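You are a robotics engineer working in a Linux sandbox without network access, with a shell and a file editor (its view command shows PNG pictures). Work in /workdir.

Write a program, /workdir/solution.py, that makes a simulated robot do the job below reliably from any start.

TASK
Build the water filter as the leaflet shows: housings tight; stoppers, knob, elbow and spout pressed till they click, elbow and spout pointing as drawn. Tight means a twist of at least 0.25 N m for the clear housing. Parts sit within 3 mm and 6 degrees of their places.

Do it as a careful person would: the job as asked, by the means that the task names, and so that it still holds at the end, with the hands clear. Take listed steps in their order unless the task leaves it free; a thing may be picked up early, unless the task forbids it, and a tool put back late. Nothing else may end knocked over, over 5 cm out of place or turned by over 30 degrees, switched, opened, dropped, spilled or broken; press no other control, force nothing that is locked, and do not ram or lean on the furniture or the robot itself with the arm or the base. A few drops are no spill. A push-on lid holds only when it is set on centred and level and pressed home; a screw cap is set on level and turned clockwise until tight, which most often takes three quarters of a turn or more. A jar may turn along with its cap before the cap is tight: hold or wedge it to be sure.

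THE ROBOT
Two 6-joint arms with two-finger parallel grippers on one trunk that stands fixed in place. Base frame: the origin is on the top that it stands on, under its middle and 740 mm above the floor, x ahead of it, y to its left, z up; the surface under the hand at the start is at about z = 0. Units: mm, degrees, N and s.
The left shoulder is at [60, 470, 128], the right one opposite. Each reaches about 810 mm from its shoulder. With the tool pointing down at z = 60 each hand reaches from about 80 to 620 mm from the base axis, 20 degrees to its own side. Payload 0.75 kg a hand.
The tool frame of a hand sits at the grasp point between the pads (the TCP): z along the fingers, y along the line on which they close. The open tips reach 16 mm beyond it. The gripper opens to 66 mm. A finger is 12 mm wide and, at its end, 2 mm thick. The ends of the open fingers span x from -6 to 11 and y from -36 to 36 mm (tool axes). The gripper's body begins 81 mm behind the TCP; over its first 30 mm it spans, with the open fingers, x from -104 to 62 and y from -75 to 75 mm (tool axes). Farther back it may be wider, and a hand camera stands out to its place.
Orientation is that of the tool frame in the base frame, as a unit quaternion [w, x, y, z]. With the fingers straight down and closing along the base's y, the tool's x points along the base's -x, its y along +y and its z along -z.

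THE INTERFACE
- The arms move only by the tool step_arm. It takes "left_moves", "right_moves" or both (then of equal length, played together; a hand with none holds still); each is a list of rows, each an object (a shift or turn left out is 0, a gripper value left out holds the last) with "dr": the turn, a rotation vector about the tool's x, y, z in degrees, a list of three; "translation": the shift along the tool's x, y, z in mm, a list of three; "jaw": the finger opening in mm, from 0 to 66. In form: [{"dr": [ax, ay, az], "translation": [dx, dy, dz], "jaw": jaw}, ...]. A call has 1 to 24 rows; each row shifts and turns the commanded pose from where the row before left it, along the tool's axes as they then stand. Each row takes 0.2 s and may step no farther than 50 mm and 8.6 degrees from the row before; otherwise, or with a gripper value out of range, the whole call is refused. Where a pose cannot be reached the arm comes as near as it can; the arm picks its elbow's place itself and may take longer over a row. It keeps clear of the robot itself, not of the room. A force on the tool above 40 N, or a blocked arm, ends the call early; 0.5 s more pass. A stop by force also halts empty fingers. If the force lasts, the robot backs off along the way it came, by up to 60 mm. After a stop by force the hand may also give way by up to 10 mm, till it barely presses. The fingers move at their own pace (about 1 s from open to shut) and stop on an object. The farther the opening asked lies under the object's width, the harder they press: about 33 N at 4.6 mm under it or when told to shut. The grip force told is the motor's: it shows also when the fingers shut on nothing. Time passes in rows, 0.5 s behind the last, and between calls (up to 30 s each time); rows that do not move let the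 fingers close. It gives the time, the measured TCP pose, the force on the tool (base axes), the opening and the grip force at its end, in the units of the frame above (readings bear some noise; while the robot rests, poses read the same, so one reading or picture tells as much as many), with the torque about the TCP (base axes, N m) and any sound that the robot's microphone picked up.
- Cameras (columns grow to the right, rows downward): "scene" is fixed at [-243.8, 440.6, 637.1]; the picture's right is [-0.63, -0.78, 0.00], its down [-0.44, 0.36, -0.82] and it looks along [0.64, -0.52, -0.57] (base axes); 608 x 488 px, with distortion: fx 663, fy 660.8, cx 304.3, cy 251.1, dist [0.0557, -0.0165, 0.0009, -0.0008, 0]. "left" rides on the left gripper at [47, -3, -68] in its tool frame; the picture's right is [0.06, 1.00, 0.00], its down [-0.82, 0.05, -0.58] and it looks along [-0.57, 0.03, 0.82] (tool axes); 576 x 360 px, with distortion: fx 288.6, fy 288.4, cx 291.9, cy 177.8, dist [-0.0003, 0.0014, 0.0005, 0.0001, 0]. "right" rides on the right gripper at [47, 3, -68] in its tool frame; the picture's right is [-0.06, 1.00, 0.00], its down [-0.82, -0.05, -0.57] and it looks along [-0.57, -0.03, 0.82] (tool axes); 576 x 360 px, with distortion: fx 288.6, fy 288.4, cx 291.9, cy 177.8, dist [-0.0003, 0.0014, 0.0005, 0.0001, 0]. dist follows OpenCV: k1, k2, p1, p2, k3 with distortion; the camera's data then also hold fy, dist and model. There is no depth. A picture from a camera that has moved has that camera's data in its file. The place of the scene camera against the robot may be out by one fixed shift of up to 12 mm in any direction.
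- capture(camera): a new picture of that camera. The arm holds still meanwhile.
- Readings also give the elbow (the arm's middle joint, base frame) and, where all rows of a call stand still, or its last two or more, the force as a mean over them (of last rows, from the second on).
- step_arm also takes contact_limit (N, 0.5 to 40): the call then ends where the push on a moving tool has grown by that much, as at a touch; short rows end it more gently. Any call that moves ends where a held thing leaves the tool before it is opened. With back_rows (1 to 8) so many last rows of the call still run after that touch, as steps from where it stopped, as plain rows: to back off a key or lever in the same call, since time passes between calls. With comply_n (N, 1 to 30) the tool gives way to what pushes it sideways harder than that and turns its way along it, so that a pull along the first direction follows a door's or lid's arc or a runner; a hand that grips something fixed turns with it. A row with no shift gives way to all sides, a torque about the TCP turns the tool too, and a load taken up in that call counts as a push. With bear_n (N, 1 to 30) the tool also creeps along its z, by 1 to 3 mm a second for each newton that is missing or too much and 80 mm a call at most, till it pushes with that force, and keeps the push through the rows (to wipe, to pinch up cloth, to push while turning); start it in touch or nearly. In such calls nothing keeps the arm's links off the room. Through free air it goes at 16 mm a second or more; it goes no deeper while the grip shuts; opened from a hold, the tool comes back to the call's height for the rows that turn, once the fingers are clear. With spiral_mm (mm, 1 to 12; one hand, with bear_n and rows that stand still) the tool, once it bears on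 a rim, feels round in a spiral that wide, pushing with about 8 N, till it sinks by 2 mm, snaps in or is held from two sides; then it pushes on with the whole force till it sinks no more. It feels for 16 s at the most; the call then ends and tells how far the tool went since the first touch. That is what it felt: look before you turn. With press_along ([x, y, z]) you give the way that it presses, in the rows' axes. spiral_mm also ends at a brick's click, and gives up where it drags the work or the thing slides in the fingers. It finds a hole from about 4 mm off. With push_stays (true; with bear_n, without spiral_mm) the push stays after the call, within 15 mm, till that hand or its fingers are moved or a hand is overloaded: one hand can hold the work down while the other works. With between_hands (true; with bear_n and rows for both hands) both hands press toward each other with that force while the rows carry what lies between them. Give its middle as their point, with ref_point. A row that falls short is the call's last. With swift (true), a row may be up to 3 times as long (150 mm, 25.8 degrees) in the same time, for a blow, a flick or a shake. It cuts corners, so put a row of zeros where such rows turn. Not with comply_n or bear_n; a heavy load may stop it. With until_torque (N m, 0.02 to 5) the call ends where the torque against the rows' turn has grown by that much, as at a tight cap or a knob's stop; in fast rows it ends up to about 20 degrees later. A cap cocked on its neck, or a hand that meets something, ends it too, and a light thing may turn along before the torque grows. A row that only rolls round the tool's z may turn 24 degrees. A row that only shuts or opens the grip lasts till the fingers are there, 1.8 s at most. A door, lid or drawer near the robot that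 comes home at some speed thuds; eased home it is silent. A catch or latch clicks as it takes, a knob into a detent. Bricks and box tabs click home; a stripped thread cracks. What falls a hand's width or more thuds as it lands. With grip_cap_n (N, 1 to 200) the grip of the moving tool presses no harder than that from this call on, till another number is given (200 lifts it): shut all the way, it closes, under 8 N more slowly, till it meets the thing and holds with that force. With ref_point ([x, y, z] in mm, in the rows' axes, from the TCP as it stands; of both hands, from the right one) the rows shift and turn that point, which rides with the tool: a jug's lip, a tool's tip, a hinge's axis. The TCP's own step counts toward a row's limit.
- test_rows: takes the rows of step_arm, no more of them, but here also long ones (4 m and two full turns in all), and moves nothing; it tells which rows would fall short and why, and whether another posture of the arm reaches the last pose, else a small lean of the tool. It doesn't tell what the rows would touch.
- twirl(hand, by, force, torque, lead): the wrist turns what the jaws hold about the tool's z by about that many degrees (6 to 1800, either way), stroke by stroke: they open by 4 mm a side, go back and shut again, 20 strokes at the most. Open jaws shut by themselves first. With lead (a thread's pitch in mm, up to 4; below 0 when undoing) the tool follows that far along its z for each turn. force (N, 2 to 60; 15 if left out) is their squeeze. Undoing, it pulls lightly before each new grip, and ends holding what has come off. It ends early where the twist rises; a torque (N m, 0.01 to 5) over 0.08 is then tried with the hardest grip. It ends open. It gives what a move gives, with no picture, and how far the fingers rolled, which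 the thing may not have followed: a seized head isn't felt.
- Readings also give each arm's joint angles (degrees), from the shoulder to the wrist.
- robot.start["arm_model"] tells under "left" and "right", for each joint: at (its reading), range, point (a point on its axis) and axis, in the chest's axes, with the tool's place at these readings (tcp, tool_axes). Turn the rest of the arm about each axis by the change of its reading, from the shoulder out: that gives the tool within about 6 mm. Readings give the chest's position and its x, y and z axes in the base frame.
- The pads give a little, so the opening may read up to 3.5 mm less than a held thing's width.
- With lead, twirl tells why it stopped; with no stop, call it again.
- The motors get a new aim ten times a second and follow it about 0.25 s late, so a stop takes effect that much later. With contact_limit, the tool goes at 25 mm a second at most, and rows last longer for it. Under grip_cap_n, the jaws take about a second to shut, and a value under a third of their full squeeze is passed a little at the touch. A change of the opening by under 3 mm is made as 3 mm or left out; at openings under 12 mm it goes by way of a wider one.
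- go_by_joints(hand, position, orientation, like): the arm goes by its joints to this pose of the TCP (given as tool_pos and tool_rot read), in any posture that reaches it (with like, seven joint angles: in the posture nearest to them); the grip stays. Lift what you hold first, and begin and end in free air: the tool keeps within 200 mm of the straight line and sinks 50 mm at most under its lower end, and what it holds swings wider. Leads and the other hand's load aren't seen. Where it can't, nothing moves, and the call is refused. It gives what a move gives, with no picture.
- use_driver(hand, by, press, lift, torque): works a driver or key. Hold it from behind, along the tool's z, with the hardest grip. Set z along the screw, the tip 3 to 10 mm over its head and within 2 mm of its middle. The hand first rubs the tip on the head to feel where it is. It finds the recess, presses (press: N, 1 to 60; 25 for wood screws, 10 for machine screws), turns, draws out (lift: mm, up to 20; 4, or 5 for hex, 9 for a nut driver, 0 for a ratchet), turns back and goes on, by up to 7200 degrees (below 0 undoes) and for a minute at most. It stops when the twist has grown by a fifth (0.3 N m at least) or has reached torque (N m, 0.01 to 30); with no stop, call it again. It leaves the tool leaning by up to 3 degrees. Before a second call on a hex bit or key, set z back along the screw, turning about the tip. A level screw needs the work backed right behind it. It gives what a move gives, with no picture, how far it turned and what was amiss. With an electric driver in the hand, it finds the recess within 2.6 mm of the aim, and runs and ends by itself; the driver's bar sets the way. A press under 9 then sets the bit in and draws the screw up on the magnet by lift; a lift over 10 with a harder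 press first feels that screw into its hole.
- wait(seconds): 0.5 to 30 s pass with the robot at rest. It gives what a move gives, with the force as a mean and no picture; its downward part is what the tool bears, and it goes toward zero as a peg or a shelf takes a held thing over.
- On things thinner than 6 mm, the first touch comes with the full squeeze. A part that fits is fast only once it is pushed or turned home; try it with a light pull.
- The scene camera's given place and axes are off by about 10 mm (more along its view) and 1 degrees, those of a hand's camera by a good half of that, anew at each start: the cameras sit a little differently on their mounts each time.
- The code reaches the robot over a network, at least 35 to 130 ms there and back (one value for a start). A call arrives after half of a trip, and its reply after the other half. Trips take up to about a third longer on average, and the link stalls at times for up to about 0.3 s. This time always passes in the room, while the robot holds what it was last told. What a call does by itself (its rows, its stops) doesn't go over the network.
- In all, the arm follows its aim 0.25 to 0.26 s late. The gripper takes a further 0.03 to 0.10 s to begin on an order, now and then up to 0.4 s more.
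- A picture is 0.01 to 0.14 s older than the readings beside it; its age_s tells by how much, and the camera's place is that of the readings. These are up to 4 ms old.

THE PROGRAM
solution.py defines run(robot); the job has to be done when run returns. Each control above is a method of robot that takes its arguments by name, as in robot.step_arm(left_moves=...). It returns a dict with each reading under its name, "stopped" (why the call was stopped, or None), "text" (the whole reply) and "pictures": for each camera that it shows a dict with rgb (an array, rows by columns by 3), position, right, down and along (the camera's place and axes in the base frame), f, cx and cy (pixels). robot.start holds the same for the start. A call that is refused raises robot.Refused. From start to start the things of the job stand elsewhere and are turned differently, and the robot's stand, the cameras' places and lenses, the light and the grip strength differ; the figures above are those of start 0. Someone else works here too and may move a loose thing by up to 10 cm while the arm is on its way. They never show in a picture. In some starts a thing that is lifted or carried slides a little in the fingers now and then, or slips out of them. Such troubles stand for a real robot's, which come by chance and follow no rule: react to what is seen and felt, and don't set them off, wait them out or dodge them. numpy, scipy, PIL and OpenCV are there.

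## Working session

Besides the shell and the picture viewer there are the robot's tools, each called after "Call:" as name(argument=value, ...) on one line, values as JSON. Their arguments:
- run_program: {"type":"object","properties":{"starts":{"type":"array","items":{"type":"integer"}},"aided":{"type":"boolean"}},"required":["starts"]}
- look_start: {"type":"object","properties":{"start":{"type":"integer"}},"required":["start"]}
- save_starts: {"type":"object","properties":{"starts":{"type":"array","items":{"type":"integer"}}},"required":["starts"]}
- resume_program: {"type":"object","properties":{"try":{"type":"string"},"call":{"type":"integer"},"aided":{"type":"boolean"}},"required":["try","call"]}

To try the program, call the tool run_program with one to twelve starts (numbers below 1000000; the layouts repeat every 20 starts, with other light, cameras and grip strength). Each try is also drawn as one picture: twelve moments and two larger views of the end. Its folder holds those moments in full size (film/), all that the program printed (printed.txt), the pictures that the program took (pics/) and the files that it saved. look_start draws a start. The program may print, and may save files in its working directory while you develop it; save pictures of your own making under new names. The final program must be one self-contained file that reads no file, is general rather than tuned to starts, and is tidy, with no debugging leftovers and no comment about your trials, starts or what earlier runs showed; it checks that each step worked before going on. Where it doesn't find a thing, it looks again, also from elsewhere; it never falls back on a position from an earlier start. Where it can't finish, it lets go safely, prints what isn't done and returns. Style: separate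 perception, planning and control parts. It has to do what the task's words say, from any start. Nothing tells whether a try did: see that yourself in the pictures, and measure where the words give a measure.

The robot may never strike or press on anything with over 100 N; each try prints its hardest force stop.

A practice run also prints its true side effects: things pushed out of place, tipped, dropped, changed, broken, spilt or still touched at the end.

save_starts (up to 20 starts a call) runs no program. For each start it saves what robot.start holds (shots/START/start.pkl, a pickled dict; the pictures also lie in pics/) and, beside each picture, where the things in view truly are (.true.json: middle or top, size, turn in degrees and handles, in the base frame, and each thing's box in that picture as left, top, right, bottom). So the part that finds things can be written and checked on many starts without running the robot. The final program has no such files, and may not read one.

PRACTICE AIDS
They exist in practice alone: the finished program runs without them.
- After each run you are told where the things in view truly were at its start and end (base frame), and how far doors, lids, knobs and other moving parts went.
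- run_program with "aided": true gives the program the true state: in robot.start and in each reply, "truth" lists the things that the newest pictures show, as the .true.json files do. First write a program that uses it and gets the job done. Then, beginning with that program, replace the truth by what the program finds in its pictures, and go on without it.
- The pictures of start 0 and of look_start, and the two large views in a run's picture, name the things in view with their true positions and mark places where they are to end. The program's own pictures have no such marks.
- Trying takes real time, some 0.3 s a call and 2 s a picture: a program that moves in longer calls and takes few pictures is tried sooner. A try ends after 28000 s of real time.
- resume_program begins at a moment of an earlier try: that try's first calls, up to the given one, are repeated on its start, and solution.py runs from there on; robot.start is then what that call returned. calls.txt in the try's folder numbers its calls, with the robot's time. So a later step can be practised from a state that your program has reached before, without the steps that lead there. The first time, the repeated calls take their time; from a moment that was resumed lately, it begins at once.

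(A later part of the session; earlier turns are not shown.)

```bash
cd /workdir && cat src/e_vision.py src/f_calibration.py src/h_world.py
```

```text
# =============================================================================
# Perception, part one: pictures, and fitting a known shape to their edges.
# =============================================================================

# Lines of one finger in the tool frame; y counts outward from the pad.
FINGER_EDGES = [((8.47, 2.18, 15.0), (13.6, 13.2, -10.2)), ((6.5, -0.05, 15.8), (-0.8, -0.1, 15.6)),
                ((-2.1, 0.05, 14.0), (-21.7, 5.57, -40.0))]
FINGER_HULLS = [[(8.3, 1.8, 15.8), (7.5, 0, 15.8), (-1.6, 0, 15.6), (-36, 9.6, -79), (-36, 60, -79), (22.5, 32.3, -54)],
                [(27, 10, -45), (27, 30, -45), (27, 42, -54), (-20, 42, -70), (-20, 12, -70)]]


class View:
    """One picture of a hand camera, with the arm's readings and what the hand held."""

    def __init__(self, picture, model, joints, jaw, load=None):
        self.model, self.joints, self.jaw, self.load = model, joints, jaw, load
        self.focal = np.array([picture["f"], picture.get("fy", picture["f"])])
        self.middle = np.array([picture["cx"], picture["cy"]])
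        self.distortion = np.array(picture.get("dist", np.zeros(5)), float)
        self.image = cv2.GaussianBlur(np.asarray(picture["rgb"], np.float32), (0, 0), 0.7)
        self.image *= 180.0 / max(np.percentile(self.image[::4, ::4], 92), 90.0)
        self.slope_x = cv2.Scharr(self.image, -1, 1, 0) / 32
        self.slope_y = cv2.Scharr(self.image, -1, 0, 1) / 32
        self.refresh()

    def refresh(self):
        """Takes over the arm's present calibration."""
        self.tool = self.model.tool(self.joints)
        self.pose = self.tool @ self.model.mount
        self.inside = np.pad(np.ones(np.subtract(self.image.shape[:2], 6), np.float32), 3)
        self.free = self.inside * (cv2.dilate(self._finger_mask() | self._load_mask(), np.ones((9, 9))) == 0)
        self._fields = {}

    def _finger_mask(self):
        mask = np.zeros(self.image.shape[:2], np.uint8)
        for hull in FINGER_HULLS:
            for side in (-1, 1):
                corners = self.project(apply(inverse(self.model.mount), finger_points(hull, self.jaw, side)))
                cv2.fillConvexPoly(mask, cv2.convexHull(corners.astype(np.int32)), 1)
        return mask

    def _load_mask(self):
        rows, columns = self.image.shape[:2]
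        if self.load is None:
            return np.zeros((rows, columns), np.uint8)
        solids, in_tool = self.load
        camera = inverse(in_tool) @ self.model.mount
        grid = np.stack(np.meshgrid(np.arange(1.5, columns, 4), np.arange(1.5, rows, 4)), -1)
        far = apply(camera, 500 * self.rays(grid.reshape(-1, 2)))
        mask = hidden_by(solids, camera[:3, 3], far, 0.5).reshape(grid.shape[:2]).astype(np.uint8)
        return cv2.resize(mask, (columns, rows), interpolation=cv2.INTER_NEAREST)

    def project(self, points):
        """Pixels of points that are given in the camera's frame."""
        flat = points[..., :2] / np.maximum(points[..., 2:], 1.0)
        x, y = flat[..., 0], flat[..., 1]
        square = np.minimum(x * x + y * y, 2.0)
        k1, k2, p1, p2 = self.distortion[:4]
        gain = 1 + k1 * square + k2 * square ** 2 + 2 * (p1 * y + p2 * x)
        return np.stack([x * gain + p2 * square, y * gain + p1 * square], -1) * self.focal + self.middle

    def pixels(self, points):
        return self.project(apply(inverse(self.pose), points))

    def rays(self, pixels):
        return unit(np.column_stack([(pixels - self.middle) / self.focal, np.ones(len(pixels))]))

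    def edge_field(self, blur, whole):
        """Edge directions as doubled-angle vectors of capped strength, smeared by blur pixels."""
        if (blur, whole) not in self._fields:
            x, y = self.slope_x, self.slope_y
            field = np.dstack([(x * x - y * y).sum(2), 2 * (x * y).sum(2)])
            size = length(field) + 1e-6
            field *= (np.clip((np.sqrt(size) - 2.5) / 9, 0, 1) * (self.inside if whole else self.free) / size)[..., None]
            self._fields[blur, whole] = cv2.GaussianBlur(field, (0, 0), blur) * max(1.0, blur / 1.6)
        return self._fields[blur, whole]

    def find_edges(self, pixels, normals, reach, whole):
        """For each pixel the offset along its normal to the likeliest edge, and that edge's weight."""
        offsets = np.arange(-reach - 1, reach + 1.01, 0.5)
        grid = pixels[:, None] + offsets[None, :, None] * normals[:, None]
        x, y = sample(self.slope_x, grid), sample(self.slope_y, grid)
        across = length(x * normals[:, None, :1] + y * normals[:, None, 1:])
        along = length(y * normals[:, None, :1] - x * normals[:, None, 1:])
        peaks = ((across >= np.roll(across, 1, 1)) & (across > np.roll(across, -1, 1)) & (across > 1.8 * along)
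                 & (sample(self.inside if whole else self.free, grid) > 0.99))
        merit = (peaks * np.sqrt(across) * np.exp(-0.5 * (offsets / reach) ** 2))[:, 1:-1]
        rows, best = np.arange(len(pixels)), merit.argmax(1) + 1
        before, peak, after = (across[rows, best + k] for k in (-1, 0, 1))
        weights = np.clip((peak - 3) / 14, 0, 1) * (merit.max(1) > 0)
        fine = 0.25 * (before - after) / np.minimum(before - 2 * peak + after, -1e-6)
        return np.where(weights > 0, offsets[best] + fine, 0.0), weights


def finger_points(points, jaw, side):
    return (np.array(points, float) + (0, jaw / 2, 0)) * (1, side, 1)


def sample(image, pixels):
    """The image's values at an array of pixels; zero outside it."""
    grid = pixels.astype(np.float32)
    values = cv2.remap(image, grid if grid.ndim == 3 else grid[None], None, cv2.INTER_LINEAR, borderValue=0)
    return values if grid.ndim == 3 else values[0]


class Contour:
    """The edges that a shape at some pose should show in one view, and how they move with the pose."""

    def __init__(self, view, points, tangents, in_camera):
        self.view = view
        self.pixels = view.project(apply(in_camera, points))
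        ahead = unit(view.project(apply(in_camera, points + 0.05 * tangents)) - self.pixels)
        self.normals = np.column_stack([-ahead[:, 1], ahead[:, 0]])
        moves = [np.broadcast_to(axis, points.shape) for axis in np.eye(3)]
        moves += [np.radians(np.cross(axis, points)) for axis in np.eye(3)]
        moved = view.project(apply(in_camera, points + 0.01 * np.array(moves)))
        self.motion = np.moveaxis(moved - self.pixels, 0, -1) / 0.01
        self.slope = np.einsum("ni,nik->nk", self.normals, self.motion)

    def match(self, moves, blur, whole):
        """The summed agreement with the picture's edges after each of many small moves."""
        pixels = self.pixels + (moves @ self.motion.reshape(-1, 6).T).reshape(len(moves), -1, 2)
        x, y = self.normals.T
        values = sample(self.view.edge_field(blur, whole), pixels)
        return values.reshape(len(moves), -1) @ np.column_stack([x * x - y * y, 2 * x * y]).ravel()


class Fit:
    """A fitted pose, the share of its edges that the pictures bear out, and the evidence for it."""

    def __init__(self, pose, score=0.0, count=0, information=None, pull=None):
        self.pose, self.score, self.count = pose, score, count
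        self.information, self.pull = information, pull


class Fitter:
    """Finds the pose of one shape in some views. Blockers are things that may hide it."""

    def __init__(self, views, solids, blockers=(), in_hand=False):
        self.views, self.solids, self.blockers, self.in_hand = views, solids, blockers, in_hand

    def contours(self, pose, pixel_step):
        found = []
        for view in self.views:
            in_camera = inverse(view.pose) @ pose
            eye = inverse(in_camera)[:3, 3]
            distance = max(60.0, min(solid.distance(eye) for solid in self.solids))
            points, tangents = outline_of(self.solids, eye, distance * pixel_step / view.focal[0])
            seen = self._visible(view, apply(pose, points)) if len(points) else []
            if np.sum(seen) >= 6:
                found.append(Contour(view, points[seen], tangents[seen], in_camera))
        return found

    def _visible(self, view, points):
        local = apply(inverse(view.pose), points)
        pixels = view.project(local)
        seen = sample(view.free, pixels) > 0.99
        if self.in_hand:
            between = np.abs(apply(inverse(view.tool), points)[:, 1]) < view.jaw / 2 - 0.5
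            seen |= between & (sample(view.inside, pixels) > 0.99)
        seen &= local[:, 2] > 15
        seen[seen] = ~behind(self.blockers, view.pose[:3, 3], points[seen])
        return seen

    def fit(self, guess, covariance, tries=3):
        """The best fit near a guess; the covariance is that of the guess, in its own frame."""
        starts = [(np.zeros(6), 3.0)] + self._starts(guess, covariance, tries)
        fits = [self.refine(guess @ from_vector(move), guess, covariance, reach) for move, reach in starts]

        def merit(fit):
            move = to_vector(inverse(guess) @ fit.pose)
            return fit.score * fit.count / (fit.count + 10) - 0.004 * move @ np.linalg.solve(covariance, move)

        return max(fits, key=merit)

    def fit_nearest(self, guess, covariances):
        """The fit under the first covariance, unless a later and wider one bears out clearly more edges."""
        best = self.fit(guess, covariances[0], 1)
        for covariance in covariances[1:]:
            if best.score < 0.8:
                fit = self.fit(guess, covariance)
                if fit.score > best.score + 0.1 and fit.count > 0.6 * best.count:
                    best = fit
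        return best

    def _starts(self, guess, covariance, tries):
        """Promising moves away from the guess, by a random search that narrows down."""
        contours = self.contours(guess, 7.0)
        if not contours:
            return []
        motion = np.vstack([contour.motion.reshape(-1, 6) for contour in contours])
        metric = 2 * motion.T @ motion / len(motion)
        doubt = np.sqrt(np.trace(metric @ covariance))
        random, root = np.random.default_rng(0), np.linalg.cholesky(covariance)
        moves = random.normal(size=(int(np.clip(100 * doubt, 300, 5000)), 6)) @ root.T
        moves[0] = 0
        blurs = [4.0, 4.0, 2.0, 2.0] if doubt > 12 else [2.0, 2.0, 1.2]
        for level, blur in enumerate(blurs):
            if level:
                nudges = random.normal(size=(len(moves), 120, 6)) @ root.T * 0.45 ** level
                nudges[:, 0] = 0
                moves = (moves[:, None] + nudges).reshape(-1, 6)
            merit = sum(contour.match(moves, blur, self.in_hand) for contour in contours)
            moves = distinct_best(moves, merit, metric, 1.5 * blur, 3 * tries)
        return [(move, min(3 + 0.2 * doubt, 10)) for move in moves[:tries]]

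    def refine(self, pose, guess, covariance, reach=3.0):
        """Draws the contour onto the nearest edges, by robust least squares."""
        stiffness = np.linalg.inv(covariance)
        for reach in np.geomspace(reach, 1.8, 5 if reach > 4.5 else 3):
            contours = self.contours(pose, 3.0)
            if not contours:
                return Fit(guess)
            edges = [c.view.find_edges(c.pixels, c.normals, round(2 * reach) / 2, self.in_hand) for c in contours]
            offsets, strengths = (np.concatenate(column) for column in zip(*edges))
            slope = np.vstack([contour.slope for contour in contours])
            home, move = to_vector(inverse(pose) @ guess), np.zeros(6)
            for _ in range(4):
                weights = strengths / (1 + ((offsets - slope @ move) / (0.3 * reach)) ** 2) ** 1.5
                information, pull = slope.T @ (weights[:, None] * slope), slope.T @ (weights * offsets)
                move = np.linalg.solve(information + stiffness, pull + stiffness @ home)
            pose = pose @ from_vector(move)
        borne_out = np.minimum(strengths * 5, 1) * np.exp(-0.5 * ((offsets - slope @ move) / 0.9) ** 2)
        return Fit(pose, float(borne_out.mean()), len(offsets), information, pull - information @ move)


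def behind(things, eye, points):
    """Which of the points are hidden from the eye by one of these things."""
    hidden = np.zeros(len(points), bool)
    for thing in things:
        back = inverse(thing.pose)
        local_eye, local = apply(back, eye), apply(back, points)
        near = thing.kind.bounds.blocks(local_eye, local, 0.0)
        if near.any():
            hidden[near] |= hidden_by(thing.kind.solids, local_eye, local[near], 0.3)
    return hidden


def distinct_best(moves, merit, metric, gap, count):
    """The best few moves that lie at least gap pixels from one another."""
    moves, chosen = moves[np.argsort(-merit)], []
    while len(moves) and len(chosen) < count:
        chosen.append(moves[0])
        apart = moves - moves[0]
        moves = moves[((apart @ metric) * apart).sum(1) > gap ** 2]
    return np.array(chosen)


def spread_about(frame, pose, spreads):
    """The covariance, in the pose's frame, of independent spreads along and about another frame's axes."""
    carry = carry_motion(inverse(pose) @ frame)
    return carry @ np.diag(np.square(spreads)) @ carry.T


class FingerLines:
    """The sharp edges of both fingers, as a shape that a Fitter can place."""

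    hides = False

    def __init__(self, jaw):
        self.edges = [finger_points(edge, jaw, side) for edge in FINGER_EDGES for side in (-1, 1)]

    def outline(self, eye, spacing):
        return [straight_piece(start, end, spacing * length(end - start) / 25) for start, end in self.edges]

    def distance(self, point):
        return length(point)


class FingerFitter(Fitter):
    """Finds the fingers, and with them the tool frame, in one view."""

    def __init__(self, view):
        super().__init__([view], [FingerLines(view.jaw)], in_hand=True)

    def _visible(self, view, points):
        return sample(view.inside, view.pixels(points)) > 0.99


# =============================================================================
# Perception, part two: calibrating both arms on the things that they see.
# =============================================================================

ARM_SPREADS = np.r_[[6, 6, 4, 1, 1, 1], [2.5, 1.5, 1.5, 4, 3, 2], [4, 3.5, 8, 0.4, 0.4, 0.4]]
READING_SPREADS = np.array([0.3, 0.3, 0.4, 0.08, 0.08, 0.08])
FINGER_SPREADS = np.array([0.15, 0.1, 0.3, 0.3, 0.3, 0.1])
FINGERTIP_SPREAD = 9.0


class Calibration:
    """Least squares over the arms' errors and the poses of resting things, from all sightings of them."""

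    def __init__(self, models):
        self.models = models
        self.values = np.zeros(18 * len(models))
        self.stiffness = np.diag(1 / np.tile(ARM_SPREADS, len(models)) ** 2)
        self.homes, self.columns, self.sightings = {}, {}, []
        for model in models:
            typical = model.joints_for(shift(*(model.root[:3, 3] * (1, 0.3, 1) + (280, 0, 0))) @ turn(y=180))
            slope = self._camera_slope(model, typical, model.tool(typical))[:3]
            slope[:, self._arm_columns(model)][:, 12:] = 0
            self.stiffness += slope.T @ slope / FINGERTIP_SPREAD ** 2
        self.covariance = np.linalg.inv(self.stiffness)

    def _arm_columns(self, model):
        first = 18 * self.models.index(model)
        return slice(first, first + 18)

    def _camera_slope(self, model, joints, frame):
        """How the camera moves, in this frame, with each unknown."""
        links = model.links(joints)
        slope = np.zeros((6, len(self.values)))
        slope[:, self._arm_columns(model)] = np.hstack([
            carry_motion(inverse(frame) @ model.root), joint_motions(links, frame),
            carry_motion(inverse(frame) @ links[-1] @ model.mount)])
        return slope

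    def add_thing(self, thing, covariance):
        self.homes[thing] = thing.pose
        self.columns[thing] = slice(len(self.values), len(self.values) + 6)
        self.values = np.r_[self.values, np.zeros(6)]
        self.stiffness = block_diag(self.stiffness, np.linalg.inv(covariance))
        self.covariance = block_diag(self.covariance, covariance)

    def _expect(self, model, joints, thing):
        """The pose of a thing (None: the fingers) in the camera, its slope by the unknowns, and its noise."""
        tool = model.tool(joints)
        pose = tool if thing is None else thing.pose
        slope = -self._camera_slope(model, joints, pose)
        if thing is None:
            slope[:, self._arm_columns(model)][:, :12] = 0
        else:
            slope[:, self.columns[thing]] = np.eye(6)
        noise = spread_about(tool, pose, FINGER_SPREADS if thing is None else READING_SPREADS)
        return inverse(tool @ model.mount) @ pose, slope, noise

    def doubt(self, view, thing):
        """The covariance of where the thing will show in this view."""
        _, slope, noise = self._expect(view.model, view.joints, thing)
        return slope @ self.covariance @ slope.T + noise

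    def add_sighting(self, view, thing, fit):
        values, axes = np.linalg.eigh(fit.information + 1e-9 * np.eye(6))
        root = np.sqrt(np.maximum(values, 1e-9))[:, None] * axes.T
        self.sightings.append((view.model, view.joints, thing, inverse(view.pose) @ fit.pose, root,
                               np.linalg.solve(root.T, fit.pull)))

    def solve(self, rounds=3):
        for number in range(rounds):
            matrix, pull = self.stiffness.copy(), -self.stiffness @ self.values
            for model, joints, thing, seen, root, target in self.sightings:
                expected, slope, noise = self._expect(model, joints, thing)
                miss = target - root @ to_vector(inverse(seen) @ expected)
                weight = np.linalg.inv(np.eye(6) + root @ noise @ root.T)
                if number:
                    weight /= 1 + miss @ weight @ miss / 16
                slope = root @ slope
                matrix += slope.T @ weight @ slope
                pull += slope.T @ weight @ miss
            self.covariance = np.linalg.inv(matrix)
            self.values = self.values + self.covariance @ pull
            for model in self.models:
                model.set_errors(self.values[self._arm_columns(model)])
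            for thing, columns in self.columns.items():
                thing.pose = self.homes[thing] @ from_vector(self.values[columns])


# =============================================================================
# Planning, part one: what stands where, and how near an arm comes to it.
# =============================================================================

FINGER_TIP = 15.7
TABLE_GIVE = 2.0
FAR_ENOUGH = 30.0
LEAFLET = Kind("leaflet", [Box((0, -900, -80), (500, 900, 0))])
TRUNK = Kind("trunk", [post(0, 0, 0, 900, 65)] + [post(60, y, 0, 70, 100) for y in (-470, 470)])


class Thing:
    """One part, tray or obstacle. It is mounted while it sits on the base."""

    def __init__(self, kind, pose):
        self.kind, self.pose, self.mounted = kind, pose, False

    @property
    def middle(self):
        return apply(self.pose, (self.kind.bounds.low + self.kind.bounds.high) / 2)


class World:
    """All things that have been found."""

    def __init__(self):
        self.things = [Thing(TRUNK, np.eye(4))]

    def add(self, kind, pose):
        self.things.append(Thing(kind, pose))
        return self.things[-1]

    def all(self, *kinds):
        return [thing for thing in self.things if thing.kind in kinds]

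    @property
    def base(self):
        return self.all(BASE)[0]

    def add_leaflet(self):
        """The leaflet leans against the wall right behind the trays."""
        edge = np.mean([tray.pose[0, 3] for tray in self.all(LEFT_TRAY, RIGHT_TRAY)]) + TRAY_HALF[0]
        self.add(LEAFLET, shift(edge - 5) @ turn(y=-58))

    def move_base(self, pose):
        change = pose @ inverse(self.base.pose)
        for thing in self.things:
            if thing.mounted or thing.kind is BASE:
                thing.pose = change @ thing.pose

    def floor(self, points):
        """The height of the table or tray under each point."""
        heights = np.zeros(np.shape(points)[:-1])
        for tray in self.all(LEFT_TRAY, RIGHT_TRAY):
            inside = (np.abs(apply(inverse(tray.pose), points)[..., :2]) < TRAY_HALF).all(-1)
            heights = np.where(inside, TRAY_TOP, heights)
        return heights

    def gaps(self, balls, skip=None, floor=True):
        """The free space round each ball (x, y, z, radius), up to FAR_ENOUGH. It may leave out the floors."""
        points, radii = balls[..., :3].reshape(-1, 3), balls[..., 3].ravel()
        gaps = np.full(len(points), FAR_ENOUGH)
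        if floor:
            gaps = np.minimum(gaps, points[:, 2] + TABLE_GIVE - radii)
        for thing in self.things:
            if thing is skip:
                continue
            bounds = thing.kind.bounds
            top = apply(thing.pose, bounds.skin())[:, 2].max()
            near = np.flatnonzero(points[:, 2] - radii < top + gaps)
            local = apply(inverse(thing.pose), points[near])
            close = bounds.distance(local) - radii[near] < gaps[near]
            near, local = near[close], local[close]
            if len(near):
                solids = [solid for solid in thing.kind.solids if floor or solid is not TRAY_SOLIDS[0]]
                gaps[near] = np.minimum(gaps[near], distance_to(solids, local) - radii[near])
        return gaps.reshape(balls.shape[:-1])

    def depth_of(self, thing, pose):
        """How far the thing has to rise from this pose to be free of all that is round it."""
        rises = np.arange(0.0, 160.0, 4.0)
        points = apply(pose, thing.kind.skin) + rises[:, None, None] * UP
        tight = self.gaps(as_balls(points), thing).min(1) < 3.5
        return rises[tight].max(initial=0.0)


def as_balls(points, radius=0.0):
    return np.concatenate([points, np.full(np.shape(points)[:-1] + (1,), radius)], -1)


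def finger_balls():
    """Balls along the four long edges of a finger; y counts outward from the pad."""
    balls = []
    for back in (0.8, 5, 10, 16, 23, 31, 40, 50, 60):
        radius = 0.9 + 0.1 * back
        balls += [(x, y, FINGER_TIP - back, radius)
                  for x in (-1.8 - 0.36 * back + radius, 8.3 + 0.2 * back - radius)
                  for y in (0.1 * back + radius, 2.0 + 0.44 * back - radius)]
    return np.array(balls + [(16, 20, -53, 13), (-16, 20, -53, 14), (8, 28, -66, 14), (-16, 30, -66, 16)])


FINGER_BALLS = finger_balls()
PALM_BALLS = np.array(
    [(x, y, -85.5, 13) for x in (-6, 6) for y in range(-63, 64, 14)]
    + [(*corner, 5) for corner in grid_of((-14, 14), (-71, 71), (-94, -77))]
    + [(51, y, -83, 17) for y in (-8, 8)] + [(x, y, -113, 23) for x in (-91, -72) for y in (-6, 6)]
    + [(28, 0, -98, 18), (-13, 0, -118, 36), (0, 0, -155, 40), (0, 0, -195, 42)], float)
LINK_BALLS = {1: np.array([(0, 0, 160, 45), (0, 0, 225, 45), (15, 0, 290, 50)], float),
              2: np.array([(0, 0, z, 45) for z in range(0, 300, 45)], float)}


def hand_balls(jaw):
    finger = FINGER_BALLS + (0, jaw / 2, 0, 0)
    return np.vstack([finger, finger * (1, -1, 1, 1), PALM_BALLS])


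def carried(poses, balls):
    """These balls as each of many poses carries them."""
    points = balls[:, :3] @ np.swapaxes(poses[..., :3, :3], -1, -2) + poses[..., None, :3, 3]
    return np.concatenate([points, np.broadcast_to(balls[:, 3:], points.shape[:-1] + (1,))], -1)


def arm_gaps(world, model, joints, hand, skip=None, floor=True):
    """The least free space round the whole arm for each row of joint angles."""
    links = model.links(joints)
    balls = [carried(links[-1], hand)] + [carried(links[number], balls) for number, balls in LINK_BALLS.items()]
    return world.gaps(np.concatenate(balls, -2), skip, floor).min(-1)
```

```bash
cd /workdir && cat src/i_planner.py src/k_arm.py
```

```text
# =============================================================================
# Planning, part two: free paths, and how to take a part and where to put it.
# =============================================================================

JOINTS_LOW = np.array([-110.0, -75.0, 21.0, -125.0, 10.0, -171.0])
JOINTS_HIGH = np.array([110.0, 68.0, 165.0, 125.0, 123.5, 171.0])
HAND_DOWN = turn(y=180)
PAD_MIDDLE = 2.5
APPROACH = 30.0
HOVER = 14.0
PATH_MARGIN = 20.0
MOVE_COST = 6.0
OUT_OF_QUESTION = 1e6


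class Failure(Exception):
    """A step did not work; the text says why."""


def reachable(joints, slack=0.0):
    return ((joints > JOINTS_LOW - slack) & (joints < JOINTS_HIGH + slack)).all(-1)


class Router:
    """Finds a path of straight pieces in joint space that keeps an arm and its load clear."""

    def __init__(self, world, model, hand, skip=None):
        self.world, self.model, self.hand, self.skip = world, model, hand, skip

    def route(self, start, goal):
        ends = self._gaps(np.array([start, goal]))
        random = np.random.default_rng(0)
        paths = [[start, *first, *second[::-1], goal] for first in self._exits(start) for second in self._exits(goal)]
        paths.sort(key=lambda path: self._lengths(path).sum() + 30 * len(path))
        for path in paths[:200]:
            middle = (path[0] + path[-1]) / 2 + random.normal(size=6) * (10, 10, 15, 15, 15, 30) - (0, 35, 0, 0, 0, 0)
            if reachable(middle):
                paths.append(path[:len(path) // 2] + [middle] + path[len(path) // 2:])
        best, best_ease = None, 0.4
        for path in paths:
            ease = self._ease(path, ends)
            if ease >= 1:
                return path[1:]
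            if ease > best_ease:
                best, best_ease = path[1:], ease
        if best is None:
            raise Failure("there is no free path for the arm")
        return best

    def _gaps(self, joints):
        return arm_gaps(self.world, self.model, joints, self.hand, self.skip)

    def _exits(self, joints):
        """Ways out of a posture: straight up or back along the fingers, then up by the shoulder."""
        tool = self.model.tool(joints)
        poses = [shift(z=rise) @ tool for rise in (30, 70, 130)] + [tool @ shift(z=-70)]
        firsts = [[]] + [[row] for row in self.model.joints_for(np.array(poses))
                         if reachable(row) and np.abs(row - joints).max() < 70]
        exits = list(firsts)
        for first in firsts:
            raised = [(first or [joints])[0] - (0, angle, 0, 0, 0, 0) for angle in (10, 22, 40)]
            exits += [first + [row] for row in raised if row[1] > JOINTS_LOW[1]]
        return exits

    @staticmethod
    def _lengths(path):
        """Roughly how far the hand's edges travel on each piece."""
        return length(np.diff(path, axis=0) * (9, 7, 6, 3, 4, 1.8))

    def _ease(self, path, ends):
        """The least ratio of free space to wanted space; near its ends a path may be as tight as they are."""
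        way = np.r_[0, np.cumsum(self._lengths(path) + 1e-6)]
        stops = np.linspace(0, way[-1], 3 + int(way[-1] / 14))
        joints = np.column_stack([np.interp(stops, way, column) for column in np.transpose(path)])
        wanted = np.minimum(ends[0] - 1 + 0.08 * stops, ends[1] - 1 + 0.08 * (way[-1] - stops))
        wanted = np.minimum(wanted, PATH_MARGIN)
        return (1 + (self._gaps(joints) - wanted) / np.maximum(wanted, 3.0)).min()


class Hold:
    """One grasp: the pose of the tool in the frame of the part."""

    def __init__(self, pinch, yaw, lean):
        sin, cos = abs(np.sin(np.radians(lean))), np.cos(np.radians(lean))
        self.pinch, self.lean = pinch, lean
        pads = pinch.frame @ shift(z=pinch.tip + (FINGER_TIP - pinch.depth) * cos + 4.7 * sin) @ turn(z=yaw)
        self.tool = pads @ turn(y=-lean) @ HAND_DOWN @ shift(-PAD_MIDDLE, 0, -pinch.depth)


@functools.cache
def holds_of(kind):
    """All grasps in which the hand, coming in along its fingers, keeps clear of the part itself."""
    def is_clear(hold):
        balls = carried(np.array([hold.tool @ shift(z=-back) for back in np.linspace(0, APPROACH, 4)]),
                        hand_balls(hold.pinch.opening))
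        return (distance_to(kind.solids, balls[..., :3]) - balls[..., 3]).min() > 2.0

    return list(filter(is_clear, (Hold(pinch, yaw, lean) for pinch in kind.pinches
                                  for yaw in pinch.yaws for lean in pinch.leans)))


class Place:
    """A pose for a part, with the cost of each arm and hold there. A socket is a thing that it must fit into."""

    def __init__(self, pose, socket=None, cost=0.0):
        self.pose, self.socket, self.cost = pose, socket, cost
        self.depth = 0.0


class Move:
    """One arm takes a thing with one hold and puts it down: the part's poses at both ends."""

    def __init__(self, thing, side, hold, source, start, place, end, cost):
        self.thing, self.side, self.hold, self.cost = thing, side, hold, cost
        self.source, self.start, self.place, self.end = source, start, place, end


class Planner:
    """Chooses arm and grasp, and puts in stops on the way where one grasp will not do."""

    def __init__(self, world, models):
        self.world, self.models = world, models

    def stance_costs(self, model, thing, tools, pinch, depth):
        """The cost of taking or leaving a part at each tool pose, with the ways in and out."""
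        offsets = [(0.0, 0.0), (APPROACH / 3, 0.0), (APPROACH * 2 / 3, 0.0), (APPROACH, 0.0)]
        offsets += [(0.0, rise) for rise in np.linspace(0, depth + HOVER, 3 + int(depth / 30))[1:]]
        joints = model.joints_for(np.stack([shift(z=rise) @ tools @ shift(z=-back) for back, rise in offsets], 1))
        costs = np.full(len(tools), OUT_OF_QUESTION)
        steady = (np.abs(joints - joints[:, :1]) < 50).all((1, 2))
        usable = np.flatnonzero(reachable(joints).all(1) & steady & (tools[:, 2, 2] < 0.1))
        if len(usable):
            low = self.world.gaps(carried(tools[usable], hand_balls(pinch.opening)), thing).min(1)
            usable = usable[low > 0.0]
        if not len(usable):
            return costs
        joints = joints[usable]
        gaps = np.minimum(arm_gaps(self.world, model, joints[:, :4], hand_balls(pinch.opening), thing, False).min(1),
                          arm_gaps(self.world, model, joints[:, 4:], hand_balls(pinch.width), thing, False).min(1))
        gaps = np.minimum(gaps, arm_gaps(self.world, model, joints[:, 0], PALM_BALLS, thing))
        lean = np.degrees(np.arccos(np.clip(-tools[usable, 2, 2], -1, 1)))
        room = np.minimum(joints - JOINTS_LOW, JOINTS_HIGH - joints).min(1)
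        strain = (lean / 45) ** 2 + (joints[:, 0, 3] / 80) ** 2 + np.exp(-room / (4, 4, 9, 4, 4, 4)) @ (1, 0.6, 2, 1, 0.6, 0.6)
        costs[usable] = np.where(gaps > 0.0, strain + 8 * np.exp(-gaps / 2) + 0.5 * np.exp(-gaps / 12), OUT_OF_QUESTION)
        return costs

    def _table(self, thing, place, lift):
        """For each arm and hold: the least cost at this place, and the twin pose of the part that has it."""
        kind, holds = thing.kind, holds_of(thing.kind)
        place.depth = self.world.depth_of(thing, place.pose)
        poses = shift(z=lift) @ place.pose @ kind.twins
        costs = np.empty((len(self.models), len(holds), len(poses)))
        for pinch in kind.pinches:
            rows = [k for k, hold in enumerate(holds) if hold.pinch is pinch]
            tools = np.array([poses @ holds[k].tool for k in rows]).reshape(-1, 4, 4)
            for number, model in enumerate(self.models):
                found = self.stance_costs(model, thing, tools, pinch, place.depth)
                costs[number, rows] = found.reshape(len(rows), -1) + pinch.cost
        return costs.min(2).ravel(), costs.argmin(2).ravel()

    def next_move(self, things, seat):
        """The first move of the cheapest way to bring one of these like things to the seat."""
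        moves = [self._first_move(thing, seat, []) for thing in things]
        best = min(moves, key=lambda move: move.cost)
        if best.cost > 2 * MOVE_COST + 2:
            best = self._first_move(best.thing, seat, self._stops(best.thing, seat))
        if best.cost >= OUT_OF_QUESTION:
            raise Failure(f"no grasp brings the {best.thing.kind.name} to its seat")
        return best

    def _first_move(self, thing, seat, stops):
        kind, holds = thing.kind, holds_of(thing.kind)
        places = [Place(level_twin(kind, thing.pose)), seat] + stops
        takes = [self._table(thing, place, 0.0) for place in places]
        puts = [self._table(thing, place, kind.drop) for place in places] if kind.drop else takes
        take_costs = np.array([costs for costs, _ in takes])
        put_costs = np.array([MOVE_COST + place.cost + costs * (1.5 if place.socket else 1)
                              for place, (costs, _) in zip(places, puts)])
        steps = take_costs[:, None] + put_costs
        totals, following = dijkstra(steps.min(2).T, indices=1, return_predecessors=True)
        there = following[0]
        choice = steps[0, there].argmin()
        return Move(thing, self.models[choice // len(holds)].side, holds[choice % len(holds)],
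                    places[0], places[0].pose @ kind.twins[takes[0][1][choice]],
                    places[there], places[there].pose @ kind.twins[puts[there][1][choice]], totals[0])

    def _stops(self, thing, seat):
        """Places where the thing can be left in order to take it anew."""
        kind, stops = thing.kind, []
        if kind in RACKS:
            tray = self.world.all(RACKS[kind][0])[0]
            others = [other.pose[:3, 3] for other in self.world.things if other.kind.pinches and other is not thing]
            for rack in RACKS[kind][1]:
                if length(np.array(others) - apply(tray.pose, rack)).min() > (45 if kind is RING else 20):
                    stops += [Place(tray.pose @ shift(*rack) @ turn(z=yaw), tray)
                              for yaw in range(0, kind.symmetry or 1, 20)]
        for rest in kind.rests[:2]:
            upright = rest[2, 2] > 0.99
            if kind is SPOUT or (not upright and not kind.symmetry and thing.pose[2, 2] > 0.9):
                continue
            middle = Thing(kind, rest).middle * (1, 1, 0)
            size = length((apply(rest, kind.skin) - middle)[:, :2]).max()
            for spot in self._free_spots(thing, seat, size, 8 if upright else 3):
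                stops += [Place(shift(*spot) @ turn(z=yaw) @ shift(*-middle) @ rest, cost=0.0 if upright else 1.0)
                          for yaw in range(0, (kind.symmetry or 1) if upright else 360, 30)]
        return stops

    def _free_spots(self, thing, seat, size, count):
        """Spots of bare table or tray, well apart, first those that both arms reach best."""
        spots = grid_of(np.arange(120, 500, 15), np.arange(-560, 420, 15), [0])
        spots[:, 2] = self.world.floor(spots)
        room = self.world.gaps(as_balls(spots + 6 * UP, size), thing, floor=False)
        reach = np.max([length((spots - model.root[:3, 3])[:, :2]) for model in self.models], axis=0)
        merit = reach + 0.1 * length(spots - seat.pose[:3, 3]) - 5 * room
        spots, chosen = spots[room > 10][np.argsort(merit[room > 10])], []
        while len(spots) and len(chosen) < count:
            chosen.append(spots[0])
            spots = spots[length(spots - spots[0]) > 480 / count]
        return chosen

    def screw_stroke(self, thing):
        """The arm, the hold and the tool poses of the longest clockwise stroke on an upright part."""
        pose = shift(*thing.pose[:3, 3])
        turns = np.array([pose @ turn(z=-angle) for angle in range(0, 360, 10)])
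        best, best_merit = None, 0.0
        for model in self.models:
            for hold in holds_of(thing.kind):
                costs = self.stance_costs(model, thing, turns @ hold.tool, hold.pinch, 0.0)
                joints = model.joints_for(turns @ hold.tool)
                smooth = (costs < 5) & (np.roll(costs, -1) < 5) & (np.abs(np.roll(joints, -1, 0) - joints).max(1) < 30)
                for first in np.flatnonzero(smooth & ~np.roll(smooth, 1)):
                    steps = np.argmin(np.roll(smooth, -first))
                    merit = steps / (1 + abs(hold.lean) / 20) - 0.1 * costs[first]
                    if merit > best_merit:
                        best, best_merit = (model.side, hold, -10.0 * first, 10.0 * steps), merit
        if best is None:
            raise Failure(f"no hand can turn the {thing.kind.name}")
        return best


def level_twin(kind, pose):
    """For a round part, the same pose with its y axis level."""
    if kind.symmetry or abs(pose[2, 2]) > 0.999:
        return pose
    across = unit(np.cross(UP, pose[:3, 2]))
    return from_axes(np.cross(across, pose[:3, 2]), across, pose[:3, 2], pose[:3, 3])


# =============================================================================
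# Control, part one: moving one soft arm to true poses.
# =============================================================================

JOINT_STIFFNESS = np.radians([150.0, 350.0, 250.0, 40.0, 55.0, 12.0])
JAW_OPEN = 66.0


class Arm:
    """Sends rows to one arm, keeps track of what it was told and closes the loop on its readings."""

    def __init__(self, robot, side):
        self.robot, self.side = robot, side
        self.model = ArmModel(side, robot.start)
        self.load = None
        self.sounds = []
        self.read(robot.start)
        self._forget_command()

    def read(self, reply):
        self.reply = reply
        self.joints = self.model.read_joints(reply)
        self.jaw = float(reply[self.side + "_gripper_width"])
        self.force = np.array(reply[self.side + "_contact_force"], float)
        self.moment = np.array(reply[self.side + "_moment"], float)
        self.sounds += [line for line in reply["text"].splitlines() if line.startswith("heard")]

    def _forget_command(self):
        self.command = self.model.nominal_tool(self.joints)
        self.goal, self.sag, self.leaning = self.joints.copy(), np.zeros(6), np.zeros(6)

    @property
    def aim(self):
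        return solve_chain(self.model.nominal_root, self.command)

    @property
    def play(self):
        """How far friction lets each joint lag; at the shoulder it grows with the reach."""
        reach = length(self.model.links(self.goal)[4][:2, 3] - self.model.root[:2, 3])
        return np.array([0.09, 0.0014 * reach, 0.27, 0.06, 0.08, 0.06])

    @property
    def tool(self):
        return self.model.tool(self.joints)

    def joints_for(self, poses):
        joints = self.model.joints_for(poses)
        if not reachable(joints, 5.0).all():
            raise Failure(f"the {self.side} arm cannot reach the pose")
        return joints

    def look(self):
        picture = self.robot.capture(camera=self.side)["pictures"][self.side]
        return View(picture, self.model, self.joints, self.jaw, self.load)

    def send(self, rows, **options):
        for first in range(0, len(rows), 24):
            self.read(self.robot.step_arm(**{self.side + "_moves": rows[first:first + 24]}, **options))
            if self.reply["stopped"] or "out of reach" in self.reply["text"]:
                self._forget_command()
                raise Failure(f"the {self.side} arm stopped: {self.reply['stopped'] or 'out of reach'}")

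    def drive(self, aims, step, least=1):
        """Leads the command through these joint angles. The robot takes rows to a tenth."""
        aims, rows = np.clip(aims, np.maximum(self.model.limits[:, 0], JOINTS_LOW - 6), self.model.limits[:, 1]), []
        for here, there in zip([self.aim, *aims], aims):
            probe = self.model.nominal_tool(np.linspace(here, there, 7))
            moves = np.array([to_vector(inverse(a) @ b) for a, b in zip(probe, probe[1:])])
            count = 6 * max(length(moves[:, :3]).max() / step, length(moves[:, 3:]).max() / min(7.8, step))
            for pose in self.model.nominal_tool(np.linspace(here, there, max(least, int(np.ceil(count))) + 1)[1:]):
                move = np.round(to_vector(inverse(self.command) @ pose), 1)
                self.command = self.command @ from_vector(move)
                rows.append({"translation": move[:3].tolist(), "dr": move[3:].tolist()})
        self.send(rows)

    def follow(self, path, step=35.0, learn=0.6):
        """Goes through joint angles, leading each joint by its sag and play, and learns the sag."""
        aims, last = [], self.joints
        for goal in path:
            self.leaning = np.clip(self.leaning + (goal - last) / 0.12, -1, 1)
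            aims.append(goal + self.sag + self.play * self.leaning)
            self.goal = last = goal
        self.drive(aims, step)
        self.sag += learn * np.clip(self.goal - self.joints, -1.5, 1.5)

    def glide(self, pose, step=15.0, learn=0.6):
        """Goes to a true pose in a straight line."""
        start = self.model.tool(self.goal)
        move = to_vector(inverse(start) @ pose)
        count = max(1, int(np.ceil(max(length(move[:3]) / (0.9 * step), length(move[3:]) / 6.5))))
        poses = np.array([blend(start, pose, (k + 1) / count) for k in range(count)])
        self.follow(self.joints_for(poses), step, learn)

    def bear(self, pose, force, point=(0, 0, 0)):
        """Holds a pose while this point of the tool frame pushes with a force, given in base axes."""
        self.goal = self.joints_for(pose)
        levers = np.degrees(joint_motions(self.model.links(self.goal), shift(*apply(pose, point)))[:3]) / 1000
        strain = levers.T @ force / JOINT_STIFFNESS
        self.leaning = np.clip(self.leaning + strain / 0.2, -1, 1)
        self.drive([self.goal + self.sag + self.play * self.leaning + strain], 4.0, 2)

    def settle(self, pose, point=(0, 0, 0), sideways=0.6, upward=1.5, tries=6):
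        """Corrects until this point of the tool frame rests where the pose puts it."""
        for _ in range(tries):
            miss = apply(pose, point) - apply(self.tool, point)
            if length(miss[:2]) < sideways and abs(miss[2]) < upward and length(turn_of(inverse(pose) @ self.tool)) < 1:
                break
            self.glide(pose)

    def set_jaw(self, opening, force=None):
        self.send([{"jaw": float(opening)}], **({} if force is None else {"grip_cap_n": force}))
```

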